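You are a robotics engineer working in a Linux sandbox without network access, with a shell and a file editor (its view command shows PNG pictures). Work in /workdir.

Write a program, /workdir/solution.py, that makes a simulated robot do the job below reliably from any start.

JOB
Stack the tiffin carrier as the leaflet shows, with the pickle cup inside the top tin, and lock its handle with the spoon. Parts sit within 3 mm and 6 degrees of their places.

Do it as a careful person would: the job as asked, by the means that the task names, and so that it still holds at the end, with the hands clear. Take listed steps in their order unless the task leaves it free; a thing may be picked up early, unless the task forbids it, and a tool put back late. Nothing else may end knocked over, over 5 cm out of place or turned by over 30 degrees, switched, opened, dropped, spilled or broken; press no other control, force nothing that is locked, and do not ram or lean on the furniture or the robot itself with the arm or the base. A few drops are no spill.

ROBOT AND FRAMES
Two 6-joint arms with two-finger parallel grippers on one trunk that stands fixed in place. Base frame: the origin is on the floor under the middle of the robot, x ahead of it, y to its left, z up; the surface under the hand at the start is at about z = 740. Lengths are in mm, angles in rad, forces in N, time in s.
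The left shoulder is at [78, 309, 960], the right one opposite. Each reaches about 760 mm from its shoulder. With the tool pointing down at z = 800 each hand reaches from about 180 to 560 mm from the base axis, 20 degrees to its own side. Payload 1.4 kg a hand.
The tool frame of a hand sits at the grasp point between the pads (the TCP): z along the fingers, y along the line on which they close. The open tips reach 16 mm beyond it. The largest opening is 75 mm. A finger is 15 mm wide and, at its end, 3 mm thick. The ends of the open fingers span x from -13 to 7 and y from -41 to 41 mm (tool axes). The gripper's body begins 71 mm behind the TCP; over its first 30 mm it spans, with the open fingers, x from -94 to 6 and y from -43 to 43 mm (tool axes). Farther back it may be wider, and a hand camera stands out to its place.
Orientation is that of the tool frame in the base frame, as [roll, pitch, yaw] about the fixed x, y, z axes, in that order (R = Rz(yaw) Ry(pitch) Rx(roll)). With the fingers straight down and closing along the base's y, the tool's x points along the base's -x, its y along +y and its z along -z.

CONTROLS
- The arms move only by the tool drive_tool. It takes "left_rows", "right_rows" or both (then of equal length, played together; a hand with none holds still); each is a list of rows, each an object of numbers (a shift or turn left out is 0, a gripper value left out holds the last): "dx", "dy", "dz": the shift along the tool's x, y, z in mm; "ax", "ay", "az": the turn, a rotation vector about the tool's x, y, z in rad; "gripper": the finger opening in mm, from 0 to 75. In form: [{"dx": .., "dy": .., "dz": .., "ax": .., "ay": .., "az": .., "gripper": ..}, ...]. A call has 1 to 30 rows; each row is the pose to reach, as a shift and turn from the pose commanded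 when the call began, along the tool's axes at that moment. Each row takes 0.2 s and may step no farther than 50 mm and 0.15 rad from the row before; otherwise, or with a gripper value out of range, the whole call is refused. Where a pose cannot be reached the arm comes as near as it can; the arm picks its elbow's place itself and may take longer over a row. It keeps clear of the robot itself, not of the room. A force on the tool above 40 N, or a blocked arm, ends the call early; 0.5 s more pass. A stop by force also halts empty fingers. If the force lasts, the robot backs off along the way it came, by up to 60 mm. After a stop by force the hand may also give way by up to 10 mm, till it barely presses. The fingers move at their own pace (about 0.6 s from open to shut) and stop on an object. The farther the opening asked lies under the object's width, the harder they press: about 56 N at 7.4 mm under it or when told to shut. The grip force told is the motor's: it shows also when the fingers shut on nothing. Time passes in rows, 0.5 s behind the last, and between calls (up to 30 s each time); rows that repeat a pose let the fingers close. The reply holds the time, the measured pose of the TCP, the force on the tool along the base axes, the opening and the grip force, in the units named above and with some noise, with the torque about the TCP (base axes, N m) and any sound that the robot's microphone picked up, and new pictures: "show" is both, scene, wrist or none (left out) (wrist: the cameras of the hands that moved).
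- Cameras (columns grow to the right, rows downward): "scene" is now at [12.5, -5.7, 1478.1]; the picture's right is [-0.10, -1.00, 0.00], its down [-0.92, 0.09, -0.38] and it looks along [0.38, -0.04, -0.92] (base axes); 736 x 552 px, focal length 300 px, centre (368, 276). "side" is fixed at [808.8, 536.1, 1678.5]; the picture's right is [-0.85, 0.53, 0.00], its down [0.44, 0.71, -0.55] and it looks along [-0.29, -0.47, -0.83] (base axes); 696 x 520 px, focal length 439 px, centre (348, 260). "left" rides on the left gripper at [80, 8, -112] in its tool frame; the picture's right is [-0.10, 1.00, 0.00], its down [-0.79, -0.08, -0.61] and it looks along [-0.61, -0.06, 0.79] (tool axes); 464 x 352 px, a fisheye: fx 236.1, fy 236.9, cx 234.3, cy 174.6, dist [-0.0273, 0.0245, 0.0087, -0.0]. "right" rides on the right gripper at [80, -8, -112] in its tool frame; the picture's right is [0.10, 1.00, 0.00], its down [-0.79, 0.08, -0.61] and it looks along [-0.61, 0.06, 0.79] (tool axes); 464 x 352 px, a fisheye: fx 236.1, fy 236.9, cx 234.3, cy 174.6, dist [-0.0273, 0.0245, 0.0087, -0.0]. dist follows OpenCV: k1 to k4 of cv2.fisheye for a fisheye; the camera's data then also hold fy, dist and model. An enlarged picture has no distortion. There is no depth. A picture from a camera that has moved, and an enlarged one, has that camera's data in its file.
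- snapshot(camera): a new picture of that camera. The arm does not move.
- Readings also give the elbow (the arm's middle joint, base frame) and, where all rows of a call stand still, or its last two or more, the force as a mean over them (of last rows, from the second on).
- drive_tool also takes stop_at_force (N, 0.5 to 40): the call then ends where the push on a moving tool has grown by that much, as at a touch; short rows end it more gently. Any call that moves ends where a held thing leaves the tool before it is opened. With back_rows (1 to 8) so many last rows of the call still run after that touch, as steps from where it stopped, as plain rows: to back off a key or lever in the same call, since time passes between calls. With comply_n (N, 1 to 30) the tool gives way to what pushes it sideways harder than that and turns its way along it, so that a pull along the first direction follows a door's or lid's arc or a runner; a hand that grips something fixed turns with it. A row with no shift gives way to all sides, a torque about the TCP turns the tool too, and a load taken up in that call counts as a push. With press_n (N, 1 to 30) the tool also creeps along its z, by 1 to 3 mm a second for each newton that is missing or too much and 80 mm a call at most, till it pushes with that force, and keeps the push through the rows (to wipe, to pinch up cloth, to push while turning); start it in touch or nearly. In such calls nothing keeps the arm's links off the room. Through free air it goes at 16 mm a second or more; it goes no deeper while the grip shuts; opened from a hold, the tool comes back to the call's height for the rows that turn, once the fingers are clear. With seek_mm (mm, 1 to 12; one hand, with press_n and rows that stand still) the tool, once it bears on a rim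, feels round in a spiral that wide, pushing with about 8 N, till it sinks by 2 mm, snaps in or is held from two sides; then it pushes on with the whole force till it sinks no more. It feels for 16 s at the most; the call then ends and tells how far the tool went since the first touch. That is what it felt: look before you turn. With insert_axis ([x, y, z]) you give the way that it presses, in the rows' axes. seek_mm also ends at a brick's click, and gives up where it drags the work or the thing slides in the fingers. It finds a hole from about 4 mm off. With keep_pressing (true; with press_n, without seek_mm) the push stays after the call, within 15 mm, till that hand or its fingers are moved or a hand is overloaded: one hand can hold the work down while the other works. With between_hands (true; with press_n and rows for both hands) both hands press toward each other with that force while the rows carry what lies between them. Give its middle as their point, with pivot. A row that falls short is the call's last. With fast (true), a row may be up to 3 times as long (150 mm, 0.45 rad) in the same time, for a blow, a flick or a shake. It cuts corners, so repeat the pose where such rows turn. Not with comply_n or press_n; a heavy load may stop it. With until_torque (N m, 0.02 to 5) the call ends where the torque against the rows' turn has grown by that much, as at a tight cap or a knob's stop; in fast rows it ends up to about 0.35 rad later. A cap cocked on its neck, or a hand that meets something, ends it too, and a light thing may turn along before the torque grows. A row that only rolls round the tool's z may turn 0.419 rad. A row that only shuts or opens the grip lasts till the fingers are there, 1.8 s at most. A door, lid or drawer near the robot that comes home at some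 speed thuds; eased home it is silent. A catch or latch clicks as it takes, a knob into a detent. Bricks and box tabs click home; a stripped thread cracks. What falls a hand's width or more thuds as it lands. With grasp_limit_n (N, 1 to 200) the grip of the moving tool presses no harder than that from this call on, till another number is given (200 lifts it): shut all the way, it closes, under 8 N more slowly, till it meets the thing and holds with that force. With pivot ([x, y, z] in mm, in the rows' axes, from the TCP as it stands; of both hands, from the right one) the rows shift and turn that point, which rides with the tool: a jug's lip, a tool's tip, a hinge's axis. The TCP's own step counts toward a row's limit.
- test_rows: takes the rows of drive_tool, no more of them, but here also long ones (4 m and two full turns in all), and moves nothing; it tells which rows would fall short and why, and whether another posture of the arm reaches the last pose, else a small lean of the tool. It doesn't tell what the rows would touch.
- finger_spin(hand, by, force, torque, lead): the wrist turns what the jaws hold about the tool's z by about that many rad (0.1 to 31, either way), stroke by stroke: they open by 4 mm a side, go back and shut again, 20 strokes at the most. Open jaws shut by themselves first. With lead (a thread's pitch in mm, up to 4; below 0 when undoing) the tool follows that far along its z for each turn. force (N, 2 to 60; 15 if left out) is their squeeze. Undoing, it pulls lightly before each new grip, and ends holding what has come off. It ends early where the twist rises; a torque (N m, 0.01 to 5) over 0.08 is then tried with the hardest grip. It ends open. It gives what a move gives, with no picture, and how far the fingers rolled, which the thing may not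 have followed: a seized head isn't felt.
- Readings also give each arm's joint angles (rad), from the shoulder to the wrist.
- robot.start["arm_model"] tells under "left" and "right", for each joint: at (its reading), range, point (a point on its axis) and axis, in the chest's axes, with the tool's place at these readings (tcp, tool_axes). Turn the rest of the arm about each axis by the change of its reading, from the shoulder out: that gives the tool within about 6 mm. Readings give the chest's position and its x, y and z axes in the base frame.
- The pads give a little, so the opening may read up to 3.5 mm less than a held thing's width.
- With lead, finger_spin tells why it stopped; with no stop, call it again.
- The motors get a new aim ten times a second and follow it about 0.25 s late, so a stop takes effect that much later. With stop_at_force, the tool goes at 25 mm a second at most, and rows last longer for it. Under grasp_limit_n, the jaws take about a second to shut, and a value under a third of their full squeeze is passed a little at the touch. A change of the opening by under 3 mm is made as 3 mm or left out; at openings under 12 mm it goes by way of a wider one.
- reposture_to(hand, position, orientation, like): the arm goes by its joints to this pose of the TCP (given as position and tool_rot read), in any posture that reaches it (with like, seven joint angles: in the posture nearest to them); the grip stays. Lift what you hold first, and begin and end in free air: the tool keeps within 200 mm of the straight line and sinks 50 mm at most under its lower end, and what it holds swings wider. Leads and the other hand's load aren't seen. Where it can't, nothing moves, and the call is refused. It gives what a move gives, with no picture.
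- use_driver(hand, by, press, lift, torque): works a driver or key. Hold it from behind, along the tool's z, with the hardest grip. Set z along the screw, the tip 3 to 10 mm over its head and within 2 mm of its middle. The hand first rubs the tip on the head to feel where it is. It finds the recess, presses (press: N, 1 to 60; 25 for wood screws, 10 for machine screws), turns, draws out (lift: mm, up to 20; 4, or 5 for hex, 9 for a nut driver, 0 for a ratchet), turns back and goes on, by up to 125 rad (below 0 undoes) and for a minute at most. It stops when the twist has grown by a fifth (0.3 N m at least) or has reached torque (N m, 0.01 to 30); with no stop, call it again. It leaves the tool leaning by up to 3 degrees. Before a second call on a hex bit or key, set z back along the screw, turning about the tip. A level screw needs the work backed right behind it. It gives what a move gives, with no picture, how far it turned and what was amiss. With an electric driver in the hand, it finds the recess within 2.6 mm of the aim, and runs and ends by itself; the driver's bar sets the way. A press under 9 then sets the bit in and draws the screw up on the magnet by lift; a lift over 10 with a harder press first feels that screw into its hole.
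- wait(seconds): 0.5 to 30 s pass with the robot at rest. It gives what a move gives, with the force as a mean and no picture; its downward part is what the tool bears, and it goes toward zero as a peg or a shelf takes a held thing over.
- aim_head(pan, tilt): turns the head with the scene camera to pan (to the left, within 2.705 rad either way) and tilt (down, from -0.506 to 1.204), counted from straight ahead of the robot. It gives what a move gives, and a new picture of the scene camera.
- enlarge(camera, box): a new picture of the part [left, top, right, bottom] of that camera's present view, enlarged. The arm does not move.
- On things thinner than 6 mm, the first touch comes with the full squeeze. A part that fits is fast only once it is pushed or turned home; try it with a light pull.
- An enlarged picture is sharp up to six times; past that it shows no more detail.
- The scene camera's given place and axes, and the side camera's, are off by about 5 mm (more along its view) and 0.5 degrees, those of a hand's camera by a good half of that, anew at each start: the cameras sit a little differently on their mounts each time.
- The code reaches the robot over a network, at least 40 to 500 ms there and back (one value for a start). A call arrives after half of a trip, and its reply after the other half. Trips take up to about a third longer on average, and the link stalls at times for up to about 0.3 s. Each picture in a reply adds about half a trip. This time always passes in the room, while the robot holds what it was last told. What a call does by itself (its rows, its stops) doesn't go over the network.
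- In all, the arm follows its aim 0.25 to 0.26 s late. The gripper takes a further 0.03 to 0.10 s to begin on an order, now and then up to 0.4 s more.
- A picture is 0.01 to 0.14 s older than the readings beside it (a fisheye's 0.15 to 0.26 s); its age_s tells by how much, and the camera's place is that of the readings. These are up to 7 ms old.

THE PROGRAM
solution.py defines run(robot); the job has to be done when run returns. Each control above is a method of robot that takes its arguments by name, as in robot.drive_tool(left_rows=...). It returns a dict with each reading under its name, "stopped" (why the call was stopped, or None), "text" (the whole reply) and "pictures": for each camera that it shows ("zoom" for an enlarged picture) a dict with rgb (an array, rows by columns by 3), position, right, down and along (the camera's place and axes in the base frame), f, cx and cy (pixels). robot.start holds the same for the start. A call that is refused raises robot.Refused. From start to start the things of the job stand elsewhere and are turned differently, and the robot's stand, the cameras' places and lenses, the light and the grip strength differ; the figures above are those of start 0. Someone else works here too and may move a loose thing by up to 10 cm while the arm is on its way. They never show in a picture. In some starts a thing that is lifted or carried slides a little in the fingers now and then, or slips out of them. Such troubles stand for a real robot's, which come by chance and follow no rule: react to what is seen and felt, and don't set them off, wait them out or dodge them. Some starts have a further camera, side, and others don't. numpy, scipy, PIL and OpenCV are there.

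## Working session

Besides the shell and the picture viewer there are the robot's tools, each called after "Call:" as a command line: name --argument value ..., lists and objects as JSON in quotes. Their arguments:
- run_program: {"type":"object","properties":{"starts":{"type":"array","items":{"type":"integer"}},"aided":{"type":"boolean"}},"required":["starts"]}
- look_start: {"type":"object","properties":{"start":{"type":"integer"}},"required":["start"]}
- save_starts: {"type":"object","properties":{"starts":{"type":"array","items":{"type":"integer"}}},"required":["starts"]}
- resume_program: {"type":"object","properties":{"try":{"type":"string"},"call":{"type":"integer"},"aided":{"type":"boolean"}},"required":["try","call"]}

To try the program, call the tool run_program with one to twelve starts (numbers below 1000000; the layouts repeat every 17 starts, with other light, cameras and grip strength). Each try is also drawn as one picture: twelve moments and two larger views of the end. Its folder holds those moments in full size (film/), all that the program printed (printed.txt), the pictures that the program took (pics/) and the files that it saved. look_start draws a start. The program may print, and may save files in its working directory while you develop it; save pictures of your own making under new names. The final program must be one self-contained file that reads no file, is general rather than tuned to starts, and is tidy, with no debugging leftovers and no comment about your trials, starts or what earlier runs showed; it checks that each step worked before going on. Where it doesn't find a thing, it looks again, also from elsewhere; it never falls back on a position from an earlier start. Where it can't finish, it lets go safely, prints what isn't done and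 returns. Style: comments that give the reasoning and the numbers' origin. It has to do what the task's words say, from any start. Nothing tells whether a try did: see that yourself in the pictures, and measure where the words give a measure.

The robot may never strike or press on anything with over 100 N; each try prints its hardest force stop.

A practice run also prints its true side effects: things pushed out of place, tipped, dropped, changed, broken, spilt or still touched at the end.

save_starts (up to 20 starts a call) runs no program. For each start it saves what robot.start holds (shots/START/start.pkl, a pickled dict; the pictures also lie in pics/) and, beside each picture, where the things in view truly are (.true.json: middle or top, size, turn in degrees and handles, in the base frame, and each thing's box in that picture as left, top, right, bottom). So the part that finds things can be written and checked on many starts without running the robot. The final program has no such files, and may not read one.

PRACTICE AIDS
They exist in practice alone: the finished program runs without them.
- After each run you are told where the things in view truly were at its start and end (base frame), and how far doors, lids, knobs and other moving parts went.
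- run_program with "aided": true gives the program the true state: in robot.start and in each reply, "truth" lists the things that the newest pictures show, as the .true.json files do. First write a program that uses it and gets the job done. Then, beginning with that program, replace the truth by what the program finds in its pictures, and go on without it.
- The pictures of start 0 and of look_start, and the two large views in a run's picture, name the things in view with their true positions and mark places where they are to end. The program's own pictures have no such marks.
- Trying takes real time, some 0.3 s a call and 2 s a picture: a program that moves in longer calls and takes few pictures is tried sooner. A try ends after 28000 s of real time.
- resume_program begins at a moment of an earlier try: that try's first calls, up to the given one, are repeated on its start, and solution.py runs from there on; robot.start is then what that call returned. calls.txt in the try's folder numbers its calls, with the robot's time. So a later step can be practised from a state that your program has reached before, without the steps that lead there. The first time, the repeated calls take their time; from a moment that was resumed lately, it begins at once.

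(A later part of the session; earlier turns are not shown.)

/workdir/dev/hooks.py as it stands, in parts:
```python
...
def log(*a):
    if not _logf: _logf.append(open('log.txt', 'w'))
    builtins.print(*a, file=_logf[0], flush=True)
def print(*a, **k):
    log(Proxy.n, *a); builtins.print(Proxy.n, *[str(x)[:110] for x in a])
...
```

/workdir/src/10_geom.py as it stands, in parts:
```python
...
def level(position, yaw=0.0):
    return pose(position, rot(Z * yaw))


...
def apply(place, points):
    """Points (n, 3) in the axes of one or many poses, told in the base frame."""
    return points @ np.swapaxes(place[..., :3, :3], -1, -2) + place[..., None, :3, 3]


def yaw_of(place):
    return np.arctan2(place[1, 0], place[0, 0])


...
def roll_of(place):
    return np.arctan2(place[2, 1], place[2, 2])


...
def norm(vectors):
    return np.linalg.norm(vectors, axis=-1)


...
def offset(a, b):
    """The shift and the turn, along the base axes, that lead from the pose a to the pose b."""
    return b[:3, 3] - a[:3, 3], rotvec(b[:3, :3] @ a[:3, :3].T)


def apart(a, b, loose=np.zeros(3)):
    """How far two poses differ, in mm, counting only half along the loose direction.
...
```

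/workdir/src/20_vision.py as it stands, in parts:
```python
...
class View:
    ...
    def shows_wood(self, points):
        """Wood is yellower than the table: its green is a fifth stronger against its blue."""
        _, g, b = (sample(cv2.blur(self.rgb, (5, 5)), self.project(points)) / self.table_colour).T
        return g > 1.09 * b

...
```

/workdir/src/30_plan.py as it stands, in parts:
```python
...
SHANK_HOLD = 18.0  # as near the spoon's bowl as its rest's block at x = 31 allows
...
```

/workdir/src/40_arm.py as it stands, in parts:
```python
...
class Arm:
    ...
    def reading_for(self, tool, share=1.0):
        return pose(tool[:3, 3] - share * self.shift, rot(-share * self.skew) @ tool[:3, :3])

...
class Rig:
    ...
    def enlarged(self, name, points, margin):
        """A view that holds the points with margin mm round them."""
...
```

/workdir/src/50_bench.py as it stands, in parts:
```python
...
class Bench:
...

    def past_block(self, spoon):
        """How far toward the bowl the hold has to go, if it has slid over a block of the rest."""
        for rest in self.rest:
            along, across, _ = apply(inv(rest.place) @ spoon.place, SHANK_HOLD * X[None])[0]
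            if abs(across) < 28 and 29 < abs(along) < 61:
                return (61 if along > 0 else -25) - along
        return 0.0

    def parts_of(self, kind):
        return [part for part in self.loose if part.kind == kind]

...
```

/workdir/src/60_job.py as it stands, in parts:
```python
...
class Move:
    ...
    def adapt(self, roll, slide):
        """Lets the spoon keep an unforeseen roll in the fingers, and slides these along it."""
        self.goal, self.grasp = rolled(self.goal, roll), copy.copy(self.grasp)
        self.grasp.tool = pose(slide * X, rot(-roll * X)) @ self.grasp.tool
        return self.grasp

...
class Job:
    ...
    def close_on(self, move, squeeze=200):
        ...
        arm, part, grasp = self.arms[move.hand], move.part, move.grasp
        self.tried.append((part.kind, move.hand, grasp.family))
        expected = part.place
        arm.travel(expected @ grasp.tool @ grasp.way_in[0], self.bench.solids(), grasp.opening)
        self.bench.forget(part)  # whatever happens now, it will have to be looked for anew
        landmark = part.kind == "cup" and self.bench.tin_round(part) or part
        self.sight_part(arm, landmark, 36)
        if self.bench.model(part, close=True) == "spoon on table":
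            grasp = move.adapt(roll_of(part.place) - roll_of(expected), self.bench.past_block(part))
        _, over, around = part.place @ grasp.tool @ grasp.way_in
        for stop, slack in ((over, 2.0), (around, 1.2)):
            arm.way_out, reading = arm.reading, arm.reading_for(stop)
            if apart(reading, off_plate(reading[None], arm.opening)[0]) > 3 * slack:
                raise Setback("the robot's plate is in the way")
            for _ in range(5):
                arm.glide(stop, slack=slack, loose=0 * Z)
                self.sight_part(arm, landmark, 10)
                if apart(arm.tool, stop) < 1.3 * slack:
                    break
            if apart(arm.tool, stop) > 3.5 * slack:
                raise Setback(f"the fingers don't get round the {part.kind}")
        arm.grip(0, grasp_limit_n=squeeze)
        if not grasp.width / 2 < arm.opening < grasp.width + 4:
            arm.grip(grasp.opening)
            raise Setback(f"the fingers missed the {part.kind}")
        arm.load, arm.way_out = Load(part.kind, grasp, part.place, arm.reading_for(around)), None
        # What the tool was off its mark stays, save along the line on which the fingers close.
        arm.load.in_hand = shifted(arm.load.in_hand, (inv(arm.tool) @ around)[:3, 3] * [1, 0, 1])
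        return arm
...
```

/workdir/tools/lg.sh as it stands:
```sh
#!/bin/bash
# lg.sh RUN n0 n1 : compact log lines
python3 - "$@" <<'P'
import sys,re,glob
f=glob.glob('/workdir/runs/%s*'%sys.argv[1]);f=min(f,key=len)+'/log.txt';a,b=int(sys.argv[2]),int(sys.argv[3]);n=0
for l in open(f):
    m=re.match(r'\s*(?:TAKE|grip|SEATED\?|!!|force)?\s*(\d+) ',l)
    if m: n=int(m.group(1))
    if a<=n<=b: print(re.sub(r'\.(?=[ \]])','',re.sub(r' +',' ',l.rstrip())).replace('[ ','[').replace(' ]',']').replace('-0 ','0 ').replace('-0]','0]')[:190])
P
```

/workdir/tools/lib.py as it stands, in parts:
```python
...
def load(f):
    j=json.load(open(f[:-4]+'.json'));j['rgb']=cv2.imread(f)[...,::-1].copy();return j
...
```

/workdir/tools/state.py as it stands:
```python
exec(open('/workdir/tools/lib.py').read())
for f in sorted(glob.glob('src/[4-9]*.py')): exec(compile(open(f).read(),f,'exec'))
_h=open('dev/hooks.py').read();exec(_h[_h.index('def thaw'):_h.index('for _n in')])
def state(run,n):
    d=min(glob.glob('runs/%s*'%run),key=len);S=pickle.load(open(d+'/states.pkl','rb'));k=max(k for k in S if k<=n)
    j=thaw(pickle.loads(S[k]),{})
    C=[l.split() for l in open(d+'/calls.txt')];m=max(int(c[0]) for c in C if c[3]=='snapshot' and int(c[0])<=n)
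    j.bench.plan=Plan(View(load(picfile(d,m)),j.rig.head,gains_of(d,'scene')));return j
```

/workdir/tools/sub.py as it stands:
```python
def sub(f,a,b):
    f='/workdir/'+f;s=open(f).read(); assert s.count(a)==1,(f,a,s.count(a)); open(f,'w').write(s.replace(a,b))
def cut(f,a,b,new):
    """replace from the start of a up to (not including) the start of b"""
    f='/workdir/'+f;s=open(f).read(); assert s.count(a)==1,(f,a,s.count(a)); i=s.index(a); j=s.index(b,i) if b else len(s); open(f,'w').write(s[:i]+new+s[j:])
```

```bash
cd /workdir; cat > tools/t_drift.py <<'E'
exec(open('/workdir/tools/state.py').read())
import re,collections
out=collections.defaultdict(list)
for d in sorted(glob.glob('runs/0[45][0-9]*')):
    if d[5:8] in ('040','042','047','049') or not os.path.exists(d+'/log.pkl'): continue
    L=pickle.load(open(d+'/log.pkl','rb')); T=open(d+'/log.txt').read()
    takes=[(int(m[1]),m[2],m[3],float(m[4].split()[-1])) for m in re.finditer(r'TAKE (\d+) t=\S+ (\w+) (\w+) \[(.*?)\]',T)]
    grips=[int(m[1]) for m in re.finditer(r'grip (\d+) 0 ->',T)]
    for i,(n,kind,hand,z) in enumerate(takes):
        end=min([g for g in grips if g>n]+[t[0] for t in takes[i+1:i+2]]+[10**6])
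        S=[e for e in L if e['who']=='seen' and e['hand']==hand and n<e['n']<=end]
        if len(S)<3: continue
        stop=S[-1]['tool']
        sh=[offset(e['reading'],e['tool'])[0] for e in S]
        near=[k for k,e in enumerate(S) if norm(e['tool'][:3,3]-stop[:3,3])<12 and k>0]
        k0=near[0]
        out[kind+('_hi' if z>790 else '')].append((max(norm((sh[k]-sh[k0])[:2]) for k in near),max(norm((sh[k]-sh[k0-1])[:2]) for k in near),len(near),d[5:],n))
for k,v in out.items():
    A=np.array([r[:3] for r in v]); print(k,len(v),'within',np.percentile(A[:,0],[50,90,99,100]),'from over',np.percentile(A[:,1],[50,90,99,100]),'n',np.bincount(A[:,2].astype(int)))
    for r in v:
        if r[0]>4: print('    %.1f %.1f'%r[:2],*r[2:])
E
python3 tools/t_drift.py
```

```text
handle 152 within [0.  0.8 2.2 2.4] from over [ 0.8  2.1  7.7 10.7] n [  0 105  35   9   2   1]
frame 86 within [0.1 1.2 1.8 1.9] from over [1.1 2.3 3.1 3.2] n [ 0 42 35  7  2]
lid 289 within [0.  0.5 1.6 2.3] from over [0.6 1.4 2.4 2.9] n [  0 241  33  11   3   1]
tin 215 within [ 0.   1.2  3.4 10.6] from over [ 1.1  2.8  4.6 12.2] n [  0 113  80  18   3   1]
    4.6 4.7 4 043_start86 97
    10.6 12.2 3 044_start108 207
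cup 99 within [0.  1.  2.2 9.8] from over [1.1 2.  3.1 5.4] n [ 0 49 43  5  0  1  1]
    9.8 5.4 6 041_start77 350
cup_hi 30 within [0.  0.9 1.7 1.8] from over [0.8 1.5 2.2 2.3] n [ 0 20  7  2  1]
spoon 114 within [0.  1.5 4.5 5.1] from over [ 1.1  3.9 33.2 65.1] n [ 0 72 23  4  1  9  5]
    4.7 5.7 6 041_start69 588
    5.1 6.7 5 045_start110 465
spoon_hi 164 within [0.  1.  1.6 2.1] from over [1.1 2.6 5.5 7.8] n [ 0 90 63 11]
lid_hi 1 within [0. 0. 0. 0.] from over [0.6 0.6 0.6 0.6] n [0 1]
```

```bash
cd /workdir; sed -i 's/if r\[0\]>4:/if r[0]>4 or r[1]>6 or r[2]>4:/' tools/t_drift.py; python3 tools/t_drift.py; tools/lg.sh 044_start108 207 235; echo; tools/lg.sh 041_start77 350 385
```

```text
handle 152 within [0.  0.8 2.2 2.4] from over [ 0.8  2.1  7.7 10.7] n [  0 105  35   9   2   1]
    0.8 10.7 2 041_start68 511
    0.6 7.5 2 041_start74 38
    0.9 7.9 2 041_start78 22
    1.8 3.1 5 044_start103 27
frame 86 within [0.1 1.2 1.8 1.9] from over [1.1 2.3 3.1 3.2] n [ 0 42 35  7  2]
lid 289 within [0.  0.5 1.6 2.3] from over [0.6 1.4 2.4 2.9] n [  0 241  33  11   3   1]
    1.8 2.4 5 044_start98 277
tin 215 within [ 0.   1.2  3.4 10.6] from over [ 1.1  2.8  4.6 12.2] n [  0 113  80  18   3   1]
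    4.6 4.7 4 043_start86 97
    10.6 12.2 3 044_start108 207
    0.9 8.4 2 046_start123 170
    1.4 1.8 5 046_start130 228
cup 99 within [0.  1.  2.2 9.8] from over [1.1 2.  3.1 5.4] n [ 0 49 43  5  0  1  1]
    9.8 5.4 6 041_start77 350
    1.2 3.1 5 045_start108 358
cup_hi 30 within [0.  0.9 1.7 1.8] from over [0.8 1.5 2.2 2.3] n [ 0 20  7  2  1]
spoon 114 within [0.  1.5 4.5 5.1] from over [ 1.1  3.9 33.2 65.1] n [ 0 72 23  4  1  9  5]
    2.6 4.0 6 041_start68 585
    0.5 1.1 5 041_start68 624
    1.1 3.5 6 041_start68 664
    0.0 65.1 1 041_start68 705
    1.6 5.6 6 041_start68 733
    0.8 2.2 6 041_start68 774
    4.7 5.7 6 041_start69 588
    1.6 2.8 5 041_start69 632
    1.8 2.2 5 041_start69 681
    0.6 1.3 5 041_start69 725
    1.6 2.0 5 041_start69 767
    0.9 2.9 5 041_start69 808
    0.0 7.5 1 043_start83 674
    0.0 11.2 1 044_start110 540
    0.0 19.3 1 044_start110 572
    5.1 6.7 5 045_start110 465
    0.5 2.1 5 048_start135 541
    0.0 24.7 1 048_start144 583
    0.0 34.5 1 050_start161 493
    1.5 1.9 5 050_start161 574
spoon_hi 164 within [0.  1.  1.6 2.1] from over [1.1 2.6 5.5 7.8] n [ 0 90 63 11]
    1.3 7.8 3 041_start72 879
    1.2 6.9 2 048_start138 586
lid_hi 1 within [0. 0. 0. 0.] from over [0.6 0.6 0.6 0.6] n [0 1]
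 207 examine spoon 0.20/0.20 [695.4 -544.5 761] t15.0 y-81 d[2.4 -3.5 0] r[0 0 1.1] F[0 -1 0] T 196 1 761 y-105 t15
TAKE 207 t=319 tin left [466.7 193.9 740] -> [324 -238 740] lean 40 cost 8.1 [2.3 -1]
 grip 208 22 -> 22.0 shift [0 0 0] skew [0 0 0] sag [0 0 0 0 0 0] F [-0.6 0.2 0.7]
 210 sight_part tin 0.97/0.97 [467.6 187.7 734.4] t4.5 y81 d[0.9 -6.3 -5.6] r[-1.3 4.4 1.2] F[-2 0 1] T 474 192 740 y-100 t0
 212 sight_part tin 0.91/0.86 [467.1 194.8 740.8] t0.1 y80 d[0.4 0.9 0.8] r[0 0.1 0.1] F[-4 1 2] T 474 192 740 y-100 t0
 216 sight_part tin 0.76/0.58 [466.9 195.2 740.3] t0.1 y80 d[0.2 1.2 0.3] r[0 -0.1 0.6] F[1 0 -1] T 474 192 740 y-100 t0
 219 sight_part tin 0.67/0.57 [468.7 202.5 741.5] t0.5 y82 d[2.1 8.5 1.5] r[0.5 0 2.6] F[-3 0 1] T 474 192 740 y-100 t0
 224 sight_part tin 0.74/0.58 [466.1 192.6 739.2] t0.2 y79 d[-0.6 -1.3 -0.8] r[-0.2 -0.1 -0.8] F[1 0 -1] T 475 194 740 y-99 t0
 227 sight_part tin 0.76/0.58 [464.6 184.3 738.2] t0.6 y77 d[-2 -9.6 -1.8] r[-0.6 0 -2.7] F[1 0 0] T 475 194 740 y-99 t0
 230 sight_part tin 0.67/0.57 [469.1 205.3 742.9] t0.7 y83 d[2.5 11.4 2.9] r[0.7 0.1 3.2] F[0 1 0] T 475 194 740 y-99 t0
230 Trying again: the fingers don't get round the tin
 234 examine frame 0.90/0.66 [389.6 -51.9 739.9] t0.1 y-98 d[0 0 0] r[0 0 0] F[1 0 0] T 397 -54 740 y83 t0
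 235 examine tin 0.10/0.10 [362.6 -53.6 794.7] t6.5 y-102 d[-27.1 -1.7 3.4] r[1.9 6.1 -4.3] F[1 0 0] T 398 -53 745 y-97 t0

TAKE 350 t=669 cup left [295.2 455.8 740] -> [344.1 -30.6 842.8] lean 30 cost 3.9 None
 grip 351 58 -> 58.5 shift [-0.6 -0.1 0.2] skew [0 -0.1 0.1] sag [0 0 -0.1 -0.1 -0.2 -0.1] F [1.5 0.4 0.6]
 353 sight_part cup 0.86/0.86 [294.9 486.2 721.9] t2.6 y0 d[-0.3 30.4 -18.1] r[2.5 0.8 0] F[-3 1 1] T 298 457 740 y-26 t180
 356 sight_part cup 0.68/0.68 [293.3 450.9 753] t2.0 y0 d[-1.9 -5 13] r[0.6 1.9 0] F[-2 -2 1] T 298 457 740 y-26 t180
 358 sight_part cup 0.70/0.70 [296.1 457.9 736.6] t2.9 y0 d[1 2.1 -3.4] r[-0.6 -2.9 0] F[0 0 -1] T 298 457 740 y-26 t180
 360 sight_part cup 0.70/0.70 [294.9 456.9 740.6] t0.4 y0 d[-0.2 1.1 0.6] r[0.3 0.3 0] F[3 0 -1] T 298 457 740 y-26 t180
 365 sight_part cup 0.69/0.69 [294.3 460.7 741.3] t2.2 y0 d[-0.8 4.9 1.3] r[-2.2 -0.1 0] F[0 0 2] T 298 457 740 y-26 t180
 370 sight_part cup 0.61/0.61 [295.3 451.8 739.8] t2.3 y0 d[0.2 -4 -0.2] r[2.1 -1.1 0] F[0 -2 2] T 298 457 740 y-26 t180
 375 sight_part cup 0.63/0.63 [295.2 459.3 740] t2.2 y0 d[0 3.5 0] r[-2 0.8 0] F[1 -2 2] T 298 457 740 y-26 t180
 379 sight_part cup 0.64/0.64 [295.1 452.2 740.2] t2.2 y0 d[0 -3.7 0.2] r[2.1 -0.5 0] F[0 -2 2] T 298 457 740 y-26 t180
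 384 sight_part cup 0.64/0.64 [295.8 458.5 739.6] t2.1 y0 d[0.6 2.7 -0.4] r[-2 0.5 0] F[1 1 2] T 298 457 740 y-26 t180
 grip 385 0 -> 36.4 shift [1.2 -28.7 8.6] skew [-0.6 0.1 0.1] sag [1.3 8.6 6.2 -1.5 -3.8 0.7] F [-1.4 0.2 2.9]
 in hand off [-2.6 0 1.5] [0 0 0]
 in hand off [-2.6 0 1.5] [0 0 0]
```

```bash
cd /workdir; grep -n "SHANK_HOLD" src/*.py | head; grep -n "def shows_wood" -A12 src/20_vision.py; cat tools/sub.py; grep -n "def sample" -A10 src/*.py
```

```text
src/30_plan.py:199:SHANK_HOLD = 18.0  # as near the spoon's bowl as its rest's block at x = 31 allows
src/30_plan.py:248:                grasps.append(Grasp(kind, rolls, X * (SHANK_HOLD - overhang), 4.5, np.pi, lean,
src/50_bench.py:202:            along, across, _ = apply(inv(rest.place) @ spoon.place, SHANK_HOLD * X[None])[0]
261:    def shows_wood(self, points):
262-        """Wood is yellower than the table: its green is a fifth stronger against its blue."""
263-        _, g, b = (sample(cv2.blur(self.rgb, (5, 5)), self.project(points)) / self.table_colour).T
264-        return g > 1.09 * b
265-
266-    def covered(self, pixels, bodies):
267-        """Which pixels lie outside the picture or within the outline of a convex body."""
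268-        hidden = np.any((pixels < 2) | (pixels > self.size - 3), axis=1)
269-        for body in bodies:
270-            hidden |= inside_hull(pixels, self.project(body))
271-        return hidden
272-
273-
def sub(f,a,b):
    f='/workdir/'+f;s=open(f).read(); assert s.count(a)==1,(f,a,s.count(a)); open(f,'w').write(s.replace(a,b))
def cut(f,a,b,new):
    """replace from the start of a up to (not including) the start of b"""
    f='/workdir/'+f;s=open(f).read(); assert s.count(a)==1,(f,a,s.count(a)); i=s.index(a); j=s.index(b,i) if b else len(s); open(f,'w').write(s[:i]+new+s[j:])
src/20_vision.py:280:def sample(image, pixels):
src/20_vision.py-281-    flat = pixels.reshape(pixels.shape[0], -1, 2).astype(np.float32)
src/20_vision.py-282-    values = cv2.remap(image, flat, None, cv2.INTER_LINEAR, borderMode=cv2.BORDER_REPLICATE)
src/20_vision.py-283-    return values.reshape(pixels.shape[:-1] + image.shape[2:])
src/20_vision.py-284-
src/20_vision.py-285-
src/20_vision.py-286-class Drawn:
src/20_vision.py-287-    """The edges of a part at a pose as a view would show them, less what bodies hide."""
src/20_vision.py-288-
src/20_vision.py-289-    def __init__(self, kind, place, view, bodies=()):
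src/20_vision.py-290-        edges = EDGES[kind]((view.eye - place[:3, 3]) @ place[:3, :3])
```

```bash
cd /workdir; cat > /tmp/p.py <<'E'
exec(open('/workdir/tools/sub.py').read())
cut('src/50_bench.py','    def past_block(self, spoon):','    def parts_of(','''    def past_block(self, spoon, hand):
        """How far toward the bowl the hold has to go, if it has slid over a block of the rest.

        The rest's end shows as a step from wood to table, as a rule 47 mm along the spoon.
        """
        xs = np.arange(-40, 120, 2.0)
        points = apply(level(spoon.place[:3, 3], yaw_of(spoon.place)),
                       np.array(list(itertools.product(xs, range(-16, 17, 4), [-21]))))
        wood = self.rig.enlarged(hand, points, 5).shows_wood(points).reshape(len(xs), -1)
        steps = np.convolve(wood.mean(axis=1), np.repeat([-1, 1], 12) / 12, "valid")
        along = SHANK_HOLD + 48 - xs[12 + steps.argmax()]
        return 61 - along if steps.max() > 0.3 and 29 < along < 61 else 0.0

''')
sub('src/60_job.py','''            grasp = move.adapt(roll_of(part.place) - roll_of(expected), self.bench.past_block(part))
''','''            slide = self.bench.past_block(part, arm.hand) if len(self.tried) > 1 else 0.0
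            grasp = move.adapt(roll_of(part.place) - roll_of(expected), slide)
''')
sub('src/60_job.py','''                if apart(arm.tool, stop) < 1.3 * slack:
                    break
            if apart(arm.tool, stop) > 3.5 * slack:
''','''                # A part that keeps drawing away from the fingers is being pushed by them.
                pushed = stop is around and apart(reading, arm.reading_for(stop), Z) > 9
                if apart(arm.tool, stop) < 1.3 * slack or pushed:
                    break
            if apart(arm.tool, stop) > 3.5 * slack:
''')
E
python3 /tmp/p.py; grep -n "def apart" -A8 src/10_geom.py; ./mk.sh; cat tools/t_end.py; cat exp/e33.py
```

```text
104:def apart(a, b, loose=np.zeros(3)):
105-    """How far two poses differ, in mm, counting only half along the loose direction.
106-
107-    A degree counts as 1 mm, as it does at a tin's rim.
108-    """
109-    shift, turn = offset(a, b)
110-    return max(norm(shift - 0.5 * loose * (shift @ loose)), norm(turn) / DEG)
111-
112-
exec(open('/workdir/tools/state.py').read())
import re,collections
np.set_printoptions(precision=2)
S=collections.defaultdict(list);T=collections.defaultdict(list)
for d in sorted(glob.glob('runs/'+sys.argv[1]+'*')):
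    txt=open(d+'/log.txt').read()
    for m in re.finditer(r'SEATED\? \d+ (\d) (\w+) \[(.*?)\] \[(.*?)\]\n +-> True',txt): S[int(m[1]),m[2]].append(np.array((m[3]+' '+m[4]).split(),float))
    L=[e for e in pickle.load(open(d+'/log.pkl','rb')) if e.get('truth')]
    if not L: continue
    tr=L[-1]['truth'];f=[t for t in tr if t['name']=='tiffin frame'][0]
    P=sorted((t for t in tr if norm(np.subtract(t['centre'][:2],f['centre'][:2]))<30 and t is not f),key=lambda t:t['centre'][2])
    for t in P: T[round(t['centre'][2]/6)*6,t['name']].append(np.r_[np.subtract(t['centre'][:2],f['centre'][:2]),(t['yaw']-f['yaw']+90)%180-90,t['tilt']])
for k,v in S.items(): print(k,'est mean',np.mean(v,0),'sd',np.std(v,0))
for k,v in sorted(T.items()): print(k,len(v),'true mean',np.mean(v,0),'max',np.abs(v).max(0))

# practice: drop the spoon once (and the handle or the cup), to exercise the recovery
_play = Arm.play
DROPS = []
def _dropping(s, aims, opening=None, **o):
    if not DROPS:
        g = np.random.default_rng(int(abs(sum(s.rig.lenses['scene']['position'])) * 100))
        DROPS.append({('handle', 'cup', 'tin')[int(g.integers(3))]: int(g.integers(4, 12)), 'spoon': int(g.integers(3, 13))})
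        log('DROPS', DROPS)
    L = s.load
    if L and opening is None and L.kind in DROPS[0] and L.origin is not None:
        n = DROPS[0][L.kind] - getattr(L, 'rows', 0)
        L.rows = getattr(L, 'rows', 0) + len(aims)
        if n <= len(aims):
            del DROPS[0][L.kind]
            _play(s, aims[:max(n, 1)]); at = (s.tool @ L.in_hand)[:3, 3]
            _play(s, [s.aim] * 4, L.grasp.opening); _play(s, [s.aim] * 4, 0)
            log('DROPPED', Proxy.n, L.kind, at)
            return 'practice drop of %s from %.0f' % (L.kind, at[2] - TABLE)
    return _play(s, aims, opening, **o)
Arm.play = _dropping
```

```bash
cd /workdir; grep -c "DEV HOOKS" solution.py; grep -n "pushed" solution.py
```

```text
1
2110:                # A part that keeps drawing away from the fingers is being pushed by them.
2111:                pushed = stop is around and apart(reading, arm.reading_for(stop), Z) > 9
2112:                if apart(arm.tool, stop) < 1.3 * slack or pushed:
```

Call:
run_program --starts '[166,174,178,147,170,162,163,164,165,167,169,172]' --aided true

```text
start 166: the program ran to its end; ended at 1034 s after 540 calls; force stops 0; side effects: none; picture: runs/052_start166/film.png
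truly, at the start (base frame, mm): tiffin frame middle [461.0, 11.0, 829.0], turned -72.0 degrees; tiffin tin middle [453.0, 188.0, 764.0], turned -91.0 degrees; tin lid middle [261.0, 190.0, 750.0], turned -110.0 degrees; tiffin tin middle [451.0, -160.0, 764.0], turned -169.0 degrees; tin lid middle [271.0, -287.0, 750.0], turned -78.0 degrees; tiffin tin middle [281.0, 419.0, 764.0], turned -106.0 degrees; tin lid middle [514.0, -344.0, 750.0], turned -65.0 degrees; pickle cup middle [411.0, 324.0, 752.0], turned -102.0 degrees; carrying handle middle [312.0, -90.0, 763.0], turned 107.0 degrees; locking spoon middle [188.0, 3.0, 761.0], turned -93.0 degrees; spoon rest middle [189.0, 8.0, 752.0], turned -93.0 degrees
truly, at the end (base frame, mm): tiffin frame middle [356.0, 72.0, 829.0], turned -79.0 degrees; tiffin tin middle [357.0, 72.0, 862.0], turned -79.0 degrees; tin lid middle [358.0, 71.0, 785.0], turned -10.0 degrees; tiffin tin middle [357.0, 72.0, 815.0], turned 101.0 degrees; tin lid middle [357.0, 72.0, 878.0], turned 52.0 degrees; tiffin tin middle [357.0, 72.0, 769.0], turned 101.0 degrees; tin lid middle [357.0, 72.0, 832.0], turned -74.0 degrees; pickle cup middle [356.0, 73.0, 854.0], turned 141.0 degrees; carrying handle middle [356.0, 73.0, 911.0], turned 100.0 degrees; locking spoon middle [359.0, 52.0, 896.0], turned -79.0 degrees
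fra@27 tin@61 ok lid@99 ok tin@136 ok lid@187 ok tin@235 ok cup@275 ok lid@308 ok han@345 ok spo@386 spo@475 cpu 122

start 174: the program ran to its end; ended at 1138 s after 540 calls; force stops 0; side effects: none; picture: runs/052_start174/film.png
truly, at the start (base frame, mm): tiffin frame middle [403.0, -30.0, 829.0], turned -91.0 degrees; tiffin tin middle [526.0, 140.0, 764.0], turned -22.0 degrees; tin lid middle [299.0, 211.0, 750.0], turned 63.0 degrees; tiffin tin middle [464.0, -195.0, 764.0], turned 39.0 degrees; tin lid middle [240.0, -286.0, 750.0], turned -7.0 degrees; tiffin tin middle [422.0, 417.0, 764.0], turned -93.0 degrees; tin lid middle [437.0, -481.0, 750.0], turned 137.0 degrees; pickle cup middle [516.0, 279.0, 752.0], turned -77.0 degrees; carrying handle middle [274.0, -59.0, 763.0], turned -86.0 degrees; locking spoon middle [198.0, -99.0, 761.0], turned -88.0 degrees; spoon rest middle [198.0, -94.0, 752.0], turned -88.0 degrees
truly, at the end (base frame, mm): tiffin frame middle [353.0, -1.0, 829.0], turned -89.0 degrees; tiffin tin middle [354.0, -2.0, 815.0], turned -89.0 degrees; tin lid middle [354.0, -2.0, 832.0], turned 64.0 degrees; tiffin tin middle [354.0, -1.0, 862.0], turned 90.0 degrees; tin lid middle [354.0, -1.0, 878.0], turned -37.0 degrees; tiffin tin middle [354.0, -2.0, 769.0], turned 91.0 degrees; tin lid middle [354.0, -2.0, 785.0], turned 168.0 degrees; pickle cup middle [354.0, 0.0, 854.0], turned -148.0 degrees; carrying handle middle [353.0, 1.0, 911.0], turned 91.0 degrees; locking spoon middle [352.0, -21.0, 896.0], turned -89.0 degrees; spoon rest middle [198.0, -94.0, 752.0], turned -88.0 degrees
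han@24 fra@48 tin@76 ok lid@120 ok tin@164 ok lid@200 ok tin@235 ok cup@276 ok lid@316 ok han@354 ok spo@398 spo@463 spo@512 cpu 102

start 178: the program ran to its end; ended at 1111 s after 664 calls; force stops 0; side effects: none; picture: runs/052_start178/film.png
truly, at the start (base frame, mm): tiffin frame middle [434.0, 162.0, 829.0], turned 177.0 degrees; tiffin tin middle [532.0, 370.0, 764.0], turned -74.0 degrees; tin lid middle [354.0, 348.0, 750.0], turned 49.0 degrees; tiffin tin middle [540.0, -25.0, 764.0], turned 90.0 degrees; tin lid middle [305.0, 3.0, 750.0], turned -83.0 degrees; tiffin tin middle [513.0, 593.0, 764.0], turned 115.0 degrees; tin lid middle [466.0, -208.0, 750.0], turned 125.0 degrees; pickle cup middle [342.0, 533.0, 752.0], turned -148.0 degrees; carrying handle middle [285.0, 165.0, 763.0], turned -116.0 degrees; locking spoon middle [181.0, 210.0, 761.0], turned -90.0 degrees; spoon rest middle [181.0, 215.0, 752.0], turned -90.0 degrees
truly, at the end (base frame, mm): tiffin frame middle [355.0, -8.0, 829.0], turned -95.0 degrees; tiffin tin middle [356.0, -9.0, 769.0], turned 85.0 degrees; tin lid middle [356.0, -9.0, 878.0], turned -98.0 degrees; tiffin tin middle [355.0, -9.0, 862.0], turned 85.0 degrees; tin lid middle [356.0, -9.0, 832.0], turned -146.0 degrees; tiffin tin middle [356.0, -9.0, 815.0], turned -95.0 degrees; tin lid middle [356.0, -8.0, 785.0], turned 100.0 degrees; pickle cup middle [354.0, -7.0, 854.0], turned 148.0 degrees; carrying handle middle [355.0, -7.0, 911.0], turned -95.0 degrees; locking spoon middle [352.0, -26.0, 896.0], turned -95.0 degrees; spoon rest middle [180.0, 214.0, 752.0], turned -90.0 degrees
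55 Trying again: the lid isn't where it was
lid@52 lid@66 fra@101 tin@133 ok lid@186 ok tin@225 ok lid@266 ok tin@307 ok cup@359 ok lid@398 ok han@438 ok spo@493 spo@572 spo@631 cpu 211

start 147: the program ran to its end; ended at 1059 s after 555 calls; force stops 0; side effects: none; picture: runs/052_start147/film.png
truly, at the start (base frame, mm): tiffin frame middle [523.0, 144.0, 829.0], turned -121.0 degrees; tiffin tin middle [447.0, 353.0, 764.0], turned -94.0 degrees; tin lid middle [301.0, 364.0, 750.0], turned -106.0 degrees; tiffin tin middle [549.0, -73.0, 764.0], turned 84.0 degrees; tin lid middle [377.0, -53.0, 750.0], turned -103.0 degrees; tiffin tin middle [535.0, 531.0, 764.0], turned 146.0 degrees; tin lid middle [395.0, -218.0, 750.0], turned 8.0 degrees; pickle cup middle [344.0, 506.0, 752.0], turned -25.0 degrees; carrying handle middle [353.0, 175.0, 763.0], turned -80.0 degrees; locking spoon middle [257.0, 147.0, 761.0], turned -96.0 degrees; spoon rest middle [258.0, 153.0, 752.0], turned -96.0 degrees
truly, at the end (base frame, mm): tiffin frame middle [358.0, 0.0, 829.0], turned -93.0 degrees; tiffin tin middle [359.0, 0.0, 769.0], turned 87.0 degrees; tin lid middle [359.0, -1.0, 832.0], turned 72.0 degrees; tiffin tin middle [359.0, -1.0, 815.0], turned 87.0 degrees; tin lid middle [359.0, 0.0, 878.0], turned 124.0 degrees; tiffin tin middle [359.0, 0.0, 862.0], turned 87.0 degrees; tin lid middle [359.0, 1.0, 785.0], turned -64.0 degrees; pickle cup middle [358.0, 0.0, 854.0], turned -79.0 degrees; carrying handle middle [358.0, 1.0, 911.0], turned -94.0 degrees; locking spoon middle [356.0, -20.0, 896.0], turned -94.0 degrees; spoon rest middle [258.0, 153.0, 752.0], turned -96.0 degrees
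lid@28 fra@53 tin@89 ok lid@131 ok tin@166 tin@195 ok lid@231 ok tin@264 ok cup@304 ok lid@336 ok han@376 ok spo@421 spo@479 spo@531 cpu 128

start 170: the program ran to its end; ended at 982 s after 559 calls; force stops 0; side effects: none; picture: runs/052_start170/film.png
truly, at the start (base frame, mm): tiffin frame middle [605.0, 5.0, 829.0], turned -32.0 degrees; tiffin tin middle [590.0, 187.0, 764.0], turned -99.0 degrees; tin lid middle [439.0, 205.0, 750.0], turned -80.0 degrees; tiffin tin middle [725.0, -180.0, 764.0], turned -38.0 degrees; tin lid middle [436.0, -238.0, 750.0], turned -95.0 degrees; tiffin tin middle [599.0, 427.0, 764.0], turned 172.0 degrees; tin lid middle [520.0, -423.0, 750.0], turned 80.0 degrees; pickle cup middle [429.0, 440.0, 752.0], turned -163.0 degrees; carrying handle middle [434.0, -26.0, 763.0], turned -111.0 degrees; locking spoon middle [313.0, 73.0, 761.0], turned -101.0 degrees; spoon rest middle [315.0, 78.0, 752.0], turned -101.0 degrees
truly, at the end (base frame, mm): tiffin frame middle [416.0, -2.0, 829.0], turned -90.0 degrees; tiffin tin middle [417.0, -2.0, 815.0], turned 90.0 degrees; tin lid middle [418.0, -2.0, 832.0], turned -110.0 degrees; tiffin tin middle [417.0, -3.0, 862.0], turned 90.0 degrees; tin lid middle [418.0, -3.0, 878.0], turned -105.0 degrees; tiffin tin middle [417.0, -2.0, 769.0], turned 90.0 degrees; tin lid middle [417.0, -3.0, 785.0], turned 90.0 degrees; pickle cup middle [417.0, -2.0, 854.0], turned 75.0 degrees; carrying handle middle [417.0, -1.0, 911.0], turned 90.0 degrees; locking spoon middle [415.0, -20.0, 896.0], turned -90.0 degrees
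34 Trying again: the handle isn't where it was
han@28 han@42 fra@67 tin@102 ok lid@146 ok tin@187 tin@219 ok lid@249 ok tin@290 ok cup@331 ok lid@369 ok han@413 ok spo@455 spo@509 cpu 115

start 162: the program ran to its end; ended at 1104 s after 559 calls; force stops 0; side effects: none; picture: runs/052_start162/film.png
truly, at the start (base frame, mm): tiffin frame middle [399.0, 119.0, 829.0], turned -96.0 degrees; tiffin tin middle [462.0, 293.0, 764.0], turned -53.0 degrees; tin lid middle [234.0, 314.0, 750.0], turned 11.0 degrees; tiffin tin middle [645.0, 57.0, 764.0], turned -18.0 degrees; tin lid middle [341.0, -62.0, 750.0], turned -128.0 degrees; tiffin tin middle [416.0, 520.0, 764.0], turned -148.0 degrees; tin lid middle [633.0, -158.0, 750.0], turned 180.0 degrees; pickle cup middle [253.0, 439.0, 752.0], turned 28.0 degrees; carrying handle middle [281.0, 127.0, 763.0], turned -90.0 degrees; locking spoon middle [209.0, 99.0, 761.0], turned -94.0 degrees; spoon rest middle [210.0, 104.0, 752.0], turned -94.0 degrees
truly, at the end (base frame, mm): tiffin frame middle [356.0, -25.0, 829.0], turned -97.0 degrees; tiffin tin middle [357.0, -25.0, 815.0], turned -97.0 degrees; tin lid middle [357.0, -25.0, 832.0], turned -175.0 degrees; tiffin tin middle [357.0, -24.0, 862.0], turned -97.0 degrees; tin lid middle [357.0, -26.0, 785.0], turned -94.0 degrees; tiffin tin middle [356.0, -26.0, 769.0], turned 84.0 degrees; tin lid middle [358.0, -24.0, 878.0], turned -86.0 degrees; pickle cup middle [357.0, -23.0, 854.0], turned -19.0 degrees; carrying handle middle [356.0, -24.0, 911.0], turned -96.0 degrees; locking spoon middle [353.0, -45.0, 896.0], turned -97.0 degrees; spoon rest middle [210.0, 104.0, 752.0], turned -94.0 degrees
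lid@25 fra@51 tin@82 ok lid@129 ok tin@166 ok lid@202 ok tin@243 ok cup@290 ok lid@323 ok han@368 ok spo@407 spo@473 spo@535 cpu 96

start 163: the program ran to its end; ended at 947 s after 535 calls; force stops 0; side effects: none; picture: runs/052_start163/film.png
truly, at the start (base frame, mm): tiffin frame middle [404.0, 7.0, 829.0], turned -95.0 degrees; tiffin tin middle [520.0, 186.0, 764.0], turned -118.0 degrees; tin lid middle [312.0, 173.0, 750.0], turned -92.0 degrees; tiffin tin middle [586.0, -75.0, 764.0], turned 104.0 degrees; tin lid middle [340.0, -147.0, 750.0], turned -79.0 degrees; tiffin tin middle [366.0, 466.0, 764.0], turned -42.0 degrees; tin lid middle [364.0, -316.0, 750.0], turned 48.0 degrees; pickle cup middle [316.0, 278.0, 752.0], turned -176.0 degrees; carrying handle middle [285.0, 20.0, 763.0], turned -90.0 degrees; locking spoon middle [194.0, -52.0, 761.0], turned -75.0 degrees; spoon rest middle [193.0, -47.0, 752.0], turned -75.0 degrees
truly, at the end (base frame, mm): tiffin frame middle [378.0, 0.0, 829.0], turned -93.0 degrees; tiffin tin middle [379.0, 0.0, 815.0], turned 87.0 degrees; tin lid middle [379.0, -1.0, 785.0], turned -15.0 degrees; tiffin tin middle [379.0, 0.0, 862.0], turned 87.0 degrees; tin lid middle [380.0, 1.0, 878.0], turned -120.0 degrees; tiffin tin middle [379.0, -1.0, 769.0], turned -93.0 degrees; tin lid middle [378.0, 0.0, 832.0], turned -153.0 degrees; pickle cup middle [379.0, 1.0, 854.0], turned 45.0 degrees; carrying handle middle [378.0, 1.0, 911.0], turned -93.0 degrees; locking spoon middle [376.0, -19.0, 896.0], turned -93.0 degrees
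han@24 fra@54 tin@89 ok lid@137 ok tin@173 ok lid@216 ok tin@251 tin@278 ok cup@316 ok lid@350 ok han@390 ok spo@433 spo@493 cpu 122

start 164: the program ran to its end; ended at 1025 s after 578 calls; force stops 0; side effects: none; picture: runs/052_start164/film.png
truly, at the start (base frame, mm): tiffin frame middle [523.0, 144.0, 829.0], turned -121.0 degrees; tiffin tin middle [447.0, 353.0, 764.0], turned -94.0 degrees; tin lid middle [301.0, 364.0, 750.0], turned -106.0 degrees; tiffin tin middle [549.0, -73.0, 764.0], turned 84.0 degrees; tin lid middle [377.0, -53.0, 750.0], turned -103.0 degrees; tiffin tin middle [535.0, 531.0, 764.0], turned 146.0 degrees; tin lid middle [395.0, -218.0, 750.0], turned 8.0 degrees; pickle cup middle [344.0, 506.0, 752.0], turned -25.0 degrees; carrying handle middle [353.0, 175.0, 763.0], turned -80.0 degrees; locking spoon middle [257.0, 147.0, 761.0], turned -96.0 degrees; spoon rest middle [258.0, 153.0, 752.0], turned -96.0 degrees
truly, at the end (base frame, mm): tiffin frame middle [356.0, -2.0, 829.0], turned -93.0 degrees; tiffin tin middle [358.0, -2.0, 769.0], turned 87.0 degrees; tin lid middle [357.0, -1.0, 878.0], turned -108.0 degrees; tiffin tin middle [358.0, -2.0, 862.0], turned 87.0 degrees; tin lid middle [358.0, -2.0, 785.0], turned 175.0 degrees; tiffin tin middle [358.0, -2.0, 815.0], turned 87.0 degrees; tin lid middle [358.0, -2.0, 832.0], turned 25.0 degrees; pickle cup middle [357.0, -2.0, 854.0], turned -79.0 degrees; carrying handle middle [357.0, -1.0, 911.0], turned -93.0 degrees; locking spoon middle [355.0, -21.0, 896.0], turned -93.0 degrees; spoon rest middle [257.0, 152.0, 752.0], turned -96.0 degrees
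lid@27 fra@56 tin@86 ok lid@131 ok tin@168 tin@201 ok lid@238 ok tin@277 ok cup@320 ok lid@354 ok han@388 ok spo@432 spo@492 spo@543 cpu 129

start 165: the program ran to its end; ended at 946 s after 526 calls; force stops 0; side effects: none; picture: runs/052_start165/film.png
truly, at the start (base frame, mm): tiffin frame middle [429.0, 139.0, 829.0], turned -138.0 degrees; tiffin tin middle [440.0, 395.0, 764.0], turned -100.0 degrees; tin lid middle [276.0, 513.0, 750.0], turned -131.0 degrees; tiffin tin middle [621.0, 35.0, 764.0], turned -163.0 degrees; tin lid middle [283.0, -150.0, 750.0], turned -150.0 degrees; tiffin tin middle [457.0, 602.0, 764.0], turned -140.0 degrees; tin lid middle [529.0, -197.0, 750.0], turned -171.0 degrees; pickle cup middle [263.0, 370.0, 752.0], turned -13.0 degrees; carrying handle middle [281.0, 167.0, 763.0], turned -87.0 degrees; locking spoon middle [202.0, 190.0, 761.0], turned -98.0 degrees; spoon rest middle [203.0, 195.0, 752.0], turned -98.0 degrees; leaflet middle [706.0, 419.0, 873.0], turned -81.0 degrees
truly, at the end (base frame, mm): tiffin frame middle [366.0, 0.0, 829.0], turned -95.0 degrees; tiffin tin middle [367.0, -1.0, 769.0], turned 85.0 degrees; tin lid middle [368.0, 0.0, 878.0], turned -167.0 degrees; tiffin tin middle [367.0, 0.0, 862.0], turned 84.0 degrees; tin lid middle [368.0, 0.0, 832.0], turned -176.0 degrees; tiffin tin middle [367.0, 0.0, 815.0], turned 85.0 degrees; tin lid middle [367.0, -1.0, 785.0], turned 174.0 degrees; pickle cup middle [367.0, 1.0, 854.0], turned 175.0 degrees; carrying handle middle [366.0, 1.0, 912.0], turned -96.0 degrees; locking spoon middle [364.0, -20.0, 896.0], turned -96.0 degrees; spoon rest middle [202.0, 195.0, 752.0], turned -99.0 degrees
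fra@28 tin@58 ok lid@97 ok tin@137 ok lid@172 ok tin@209 ok cup@256 ok lid@302 ok han@341 ok spo@378 spo@434 spo@501 cpu 102

start 167: the program ran to its end; ended at 1247 s after 705 calls; force stops 0; side effects: none; picture: runs/052_start167/film.png
truly, at the start (base frame, mm): tiffin frame middle [543.0, 94.0, 829.0], turned -9.0 degrees; tiffin tin middle [579.0, 292.0, 764.0], turned -77.0 degrees; tin lid middle [420.0, 235.0, 750.0], turned -90.0 degrees; tiffin tin middle [572.0, -114.0, 764.0], turned 43.0 degrees; tin lid middle [405.0, -119.0, 750.0], turned -78.0 degrees; tiffin tin middle [378.0, 464.0, 764.0], turned 109.0 degrees; tin lid middle [546.0, -310.0, 750.0], turned 137.0 degrees; pickle cup middle [400.0, 339.0, 752.0], turned 129.0 degrees; carrying handle middle [407.0, 64.0, 763.0], turned -95.0 degrees; locking spoon middle [294.0, 103.0, 761.0], turned -90.0 degrees; spoon rest middle [294.0, 109.0, 752.0], turned -90.0 degrees
truly, at the end (base frame, mm): tiffin frame middle [405.0, 1.0, 829.0], turned -91.0 degrees; tiffin tin middle [406.0, 1.0, 862.0], turned -91.0 degrees; tin lid middle [407.0, 1.0, 878.0], turned -71.0 degrees; tiffin tin middle [406.0, 1.0, 815.0], turned 89.0 degrees; tin lid middle [407.0, 3.0, 785.0], turned -6.0 degrees; tiffin tin middle [406.0, 3.0, 769.0], turned -91.0 degrees; tin lid middle [407.0, 1.0, 832.0], turned 146.0 degrees; pickle cup middle [405.0, 0.0, 854.0], turned 131.0 degrees; carrying handle middle [406.0, 3.0, 911.0], turned 89.0 degrees; locking spoon middle [403.0, -18.0, 896.0], turned -91.0 degrees
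lid@27 han@51 fra@80 tin@114 ok lid@158 ok tin@192 ok lid@235 ok tin@281 ok cup@332 ok lid@378 ok han@415 ok spo@470 spo@533 spo@593 spo@627 spo@669 cpu 129

start 169: the program ran to its end; ended at 947 s after 495 calls; force stops 0; side effects: none; picture: runs/052_start169/film.png
truly, at the start (base frame, mm): tiffin frame middle [489.0, -29.0, 829.0], turned 58.0 degrees; tiffin tin middle [486.0, 189.0, 764.0], turned -116.0 degrees; tin lid middle [316.0, 144.0, 750.0], turned -75.0 degrees; tiffin tin middle [618.0, -203.0, 764.0], turned 162.0 degrees; tin lid middle [309.0, -177.0, 750.0], turned -88.0 degrees; tiffin tin middle [496.0, 388.0, 764.0], turned 99.0 degrees; tin lid middle [432.0, -349.0, 750.0], turned -159.0 degrees; pickle cup middle [333.0, 308.0, 752.0], turned 14.0 degrees; carrying handle middle [314.0, -22.0, 763.0], turned -104.0 degrees; locking spoon middle [215.0, -43.0, 761.0], turned -92.0 degrees; spoon rest middle [215.0, -38.0, 752.0], turned -92.0 degrees
truly, at the end (base frame, mm): tiffin frame middle [370.0, 2.0, 829.0], turned 88.0 degrees; tiffin tin middle [371.0, 2.0, 862.0], turned 88.0 degrees; tin lid middle [371.0, 2.0, 878.0], turned -77.0 degrees; tiffin tin middle [371.0, 3.0, 769.0], turned -91.0 degrees; tin lid middle [371.0, 3.0, 832.0], turned -101.0 degrees; tiffin tin middle [371.0, 3.0, 815.0], turned -92.0 degrees; tin lid middle [371.0, 3.0, 785.0], turned 160.0 degrees; pickle cup middle [371.0, 2.0, 854.0], turned 14.0 degrees; carrying handle middle [370.0, 2.0, 911.0], turned 88.0 degrees; locking spoon middle [369.0, -17.0, 896.0], turned -92.0 degrees
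han@24 fra@51 tin@87 ok lid@132 ok tin@168 ok lid@209 ok tin@244 ok cup@279 ok lid@311 ok han@348 ok spo@392 spo@448 cpu 96

start 172: the program ran to its end; ended at 1125 s after 556 calls; force stops 0; side effects: none; picture: runs/052_start172/film.png
truly, at the start (base frame, mm): tiffin frame middle [471.0, 187.0, 829.0], turned 94.0 degrees; tiffin tin middle [488.0, 340.0, 764.0], turned -166.0 degrees; tin lid middle [285.0, 404.0, 750.0], turned -176.0 degrees; tiffin tin middle [490.0, -44.0, 764.0], turned 91.0 degrees; tin lid middle [317.0, -123.0, 750.0], turned 77.0 degrees; tiffin tin middle [351.0, 601.0, 764.0], turned -117.0 degrees; tin lid middle [477.0, -307.0, 750.0], turned -63.0 degrees; pickle cup middle [479.0, 509.0, 752.0], turned -89.0 degrees; carrying handle middle [334.0, 115.0, 763.0], turned -89.0 degrees; locking spoon middle [261.0, 136.0, 761.0], turned -90.0 degrees; spoon rest middle [262.0, 141.0, 752.0], turned -90.0 degrees
truly, at the end (base frame, mm): tiffin frame middle [371.0, 7.0, 829.0], turned 88.0 degrees; tiffin tin middle [372.0, 7.0, 769.0], turned 88.0 degrees; tin lid middle [373.0, 6.0, 878.0], turned 22.0 degrees; tiffin tin middle [372.0, 7.0, 862.0], turned -92.0 degrees; tin lid middle [373.0, 6.0, 832.0], turned 104.0 degrees; tiffin tin middle [372.0, 6.0, 815.0], turned 88.0 degrees; tin lid middle [372.0, 6.0, 785.0], turned -77.0 degrees; pickle cup middle [372.0, 8.0, 854.0], turned 138.0 degrees; carrying handle middle [372.0, 8.0, 911.0], turned -93.0 degrees; locking spoon middle [369.0, -13.0, 896.0], turned -92.0 degrees; spoon rest middle [262.0, 141.0, 752.0], turned -90.0 degrees
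309 Trying again: the cup isn't where it was
tin@24 han@48 fra@80 tin@111 ok lid@149 ok tin@186 ok lid@227 ok tin@264 ok cup@306 cup@315 ok lid@350 ok han@389 ok spo@436 spo@495 cpu 121
```

```bash
cd /workdir; cp -r src bak/src_run052; python3 tools/t_end.py 052; cat tools/t_cupe.py | head -30
```

```text
(0, 'tin') est mean [ 0.5  -0.56 -0.34 -0.07  0.11 -0.01] sd [0.41 0.6  0.44 0.06 0.03 0.21]
(1, 'lid') est mean [ 0.81  0.19 -0.09 -0.1   0.09  0.  ] sd [0.32 0.54 0.3  0.09 0.14 0.  ]
(2, 'tin') est mean [ 0.57  0.1  -0.25  0.28  0.38  0.13] sd [0.36 0.59 0.43 0.18 0.13 0.17]
(3, 'lid') est mean [ 0.27 -0.07  0.12 -0.15  0.    0.  ] sd [0.44 0.54 0.3  0.1  0.08 0.  ]
(4, 'tin') est mean [ 0.76 -0.04 -0.22  0.24  0.3   0.08] sd [0.46 0.48 0.42 0.13 0.14 0.29]
(5, 'cup') est mean [-0.2   0.48 -0.33  0.2   0.59  0.  ] sd [0.32 0.65 0.06 0.15 0.16 0.  ]
(6, 'lid') est mean [ 0.51  0.06  0.19 -0.15  0.01  0.  ] sd [0.46 0.71 0.27 0.06 0.1  0.  ]
(7, 'handle') est mean [-0.91  0.02  2.48  0.02  0.33 -0.14] sd [0.35 0.51 0.27 0.11 0.09 0.3 ]
(768, 'tiffin tin') 12 true mean [ 1.   -0.17  0.17  0.  ] max [2. 2. 1. 0.]
(786, 'tin lid') 12 true mean [ 1.25 -0.25 51.67  0.  ] max [ 2.  2. 89.  0.]
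(816, 'tiffin tin') 12 true mean [ 1.08 -0.25  0.    0.  ] max [2. 1. 0. 0.]
(834, 'tin lid') 12 true mean [  1.33  -0.25 -27.08   0.  ] max [ 2.  1. 81.  0.]
(852, 'pickle cup') 12 true mean [0.58 0.58 1.75 0.  ] max [ 1.  2. 90.  0.]
(864, 'tiffin tin') 12 true mean [ 1.   -0.08 -0.17  0.  ] max [2. 1. 1. 0.]
(876, 'tin lid') 12 true mean [ 1.5   0.   -9.33  0.  ] max [ 2.  1. 72.  0.]
(894, 'locking spoon') 12 true mean [ -1.42 -19.33  -0.17   3.58] max [ 3. 20.  1.  5.]
(912, 'carrying handle') 12 true mean [ 0.33  1.08 -0.25  0.  ] max [1. 2. 1. 0.]
import glob,pickle,sys,numpy as np
np.set_printoptions(precision=1,suppress=True,linewidth=200)
A=[]
for d in sorted(glob.glob('runs/04[03456]_*')+glob.glob('runs/039_*')+[g for a in sys.argv[1:] for g in glob.glob('runs/'+a)]):
    try: L=pickle.load(open(d+'/log.pkl','rb'))
    except Exception: continue
    def rel(T):
        c=[t for t in T if t['name']=='pickle cup'];f=[t for t in T if t['name']=='tiffin frame'];t=[t for t in T if t['name']=='tiffin tin' and 858<t['centre'][2]<866]
        if c and f and t and c[0]['centre'][2]<857: c=np.array(c[0]['centre'][:2]); return np.r_[c-f[0]['centre'][:2],c-t[0]['centre'][:2]]
    ex=[i for i,e in enumerate(L) if e['who']=='examine' and e['kind']=='cup in tin']
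    if not ex: continue
    i=ex[-1]; fr=[e for e in L[:i] if e['who']=='examine' and e['kind']=='frame'][-1]
    est=(L[i]['fit']-fr['fit'])[:2,3]
    seq=[r for r in (rel(e.get('truth') or []) for e in L[i:]) if r is not None]
    if not seq: continue
    A.append(np.r_[est,seq[0],seq[-1]])
    if max(np.hypot(*seq[-1][:2]),np.hypot(*seq[-1][2:]))>2.1: print(d[5:],'est',est,'first',seq[0],'last',seq[-1],len(seq))
A=np.array(A);print(len(A),A.mean(0).round(2).tolist(),A.std(0).round(2).tolist());print('est-true',(A[:,:2]-A[:,2:4]).mean(0),(A[:,:2]-A[:,2:4]).std(0))
```

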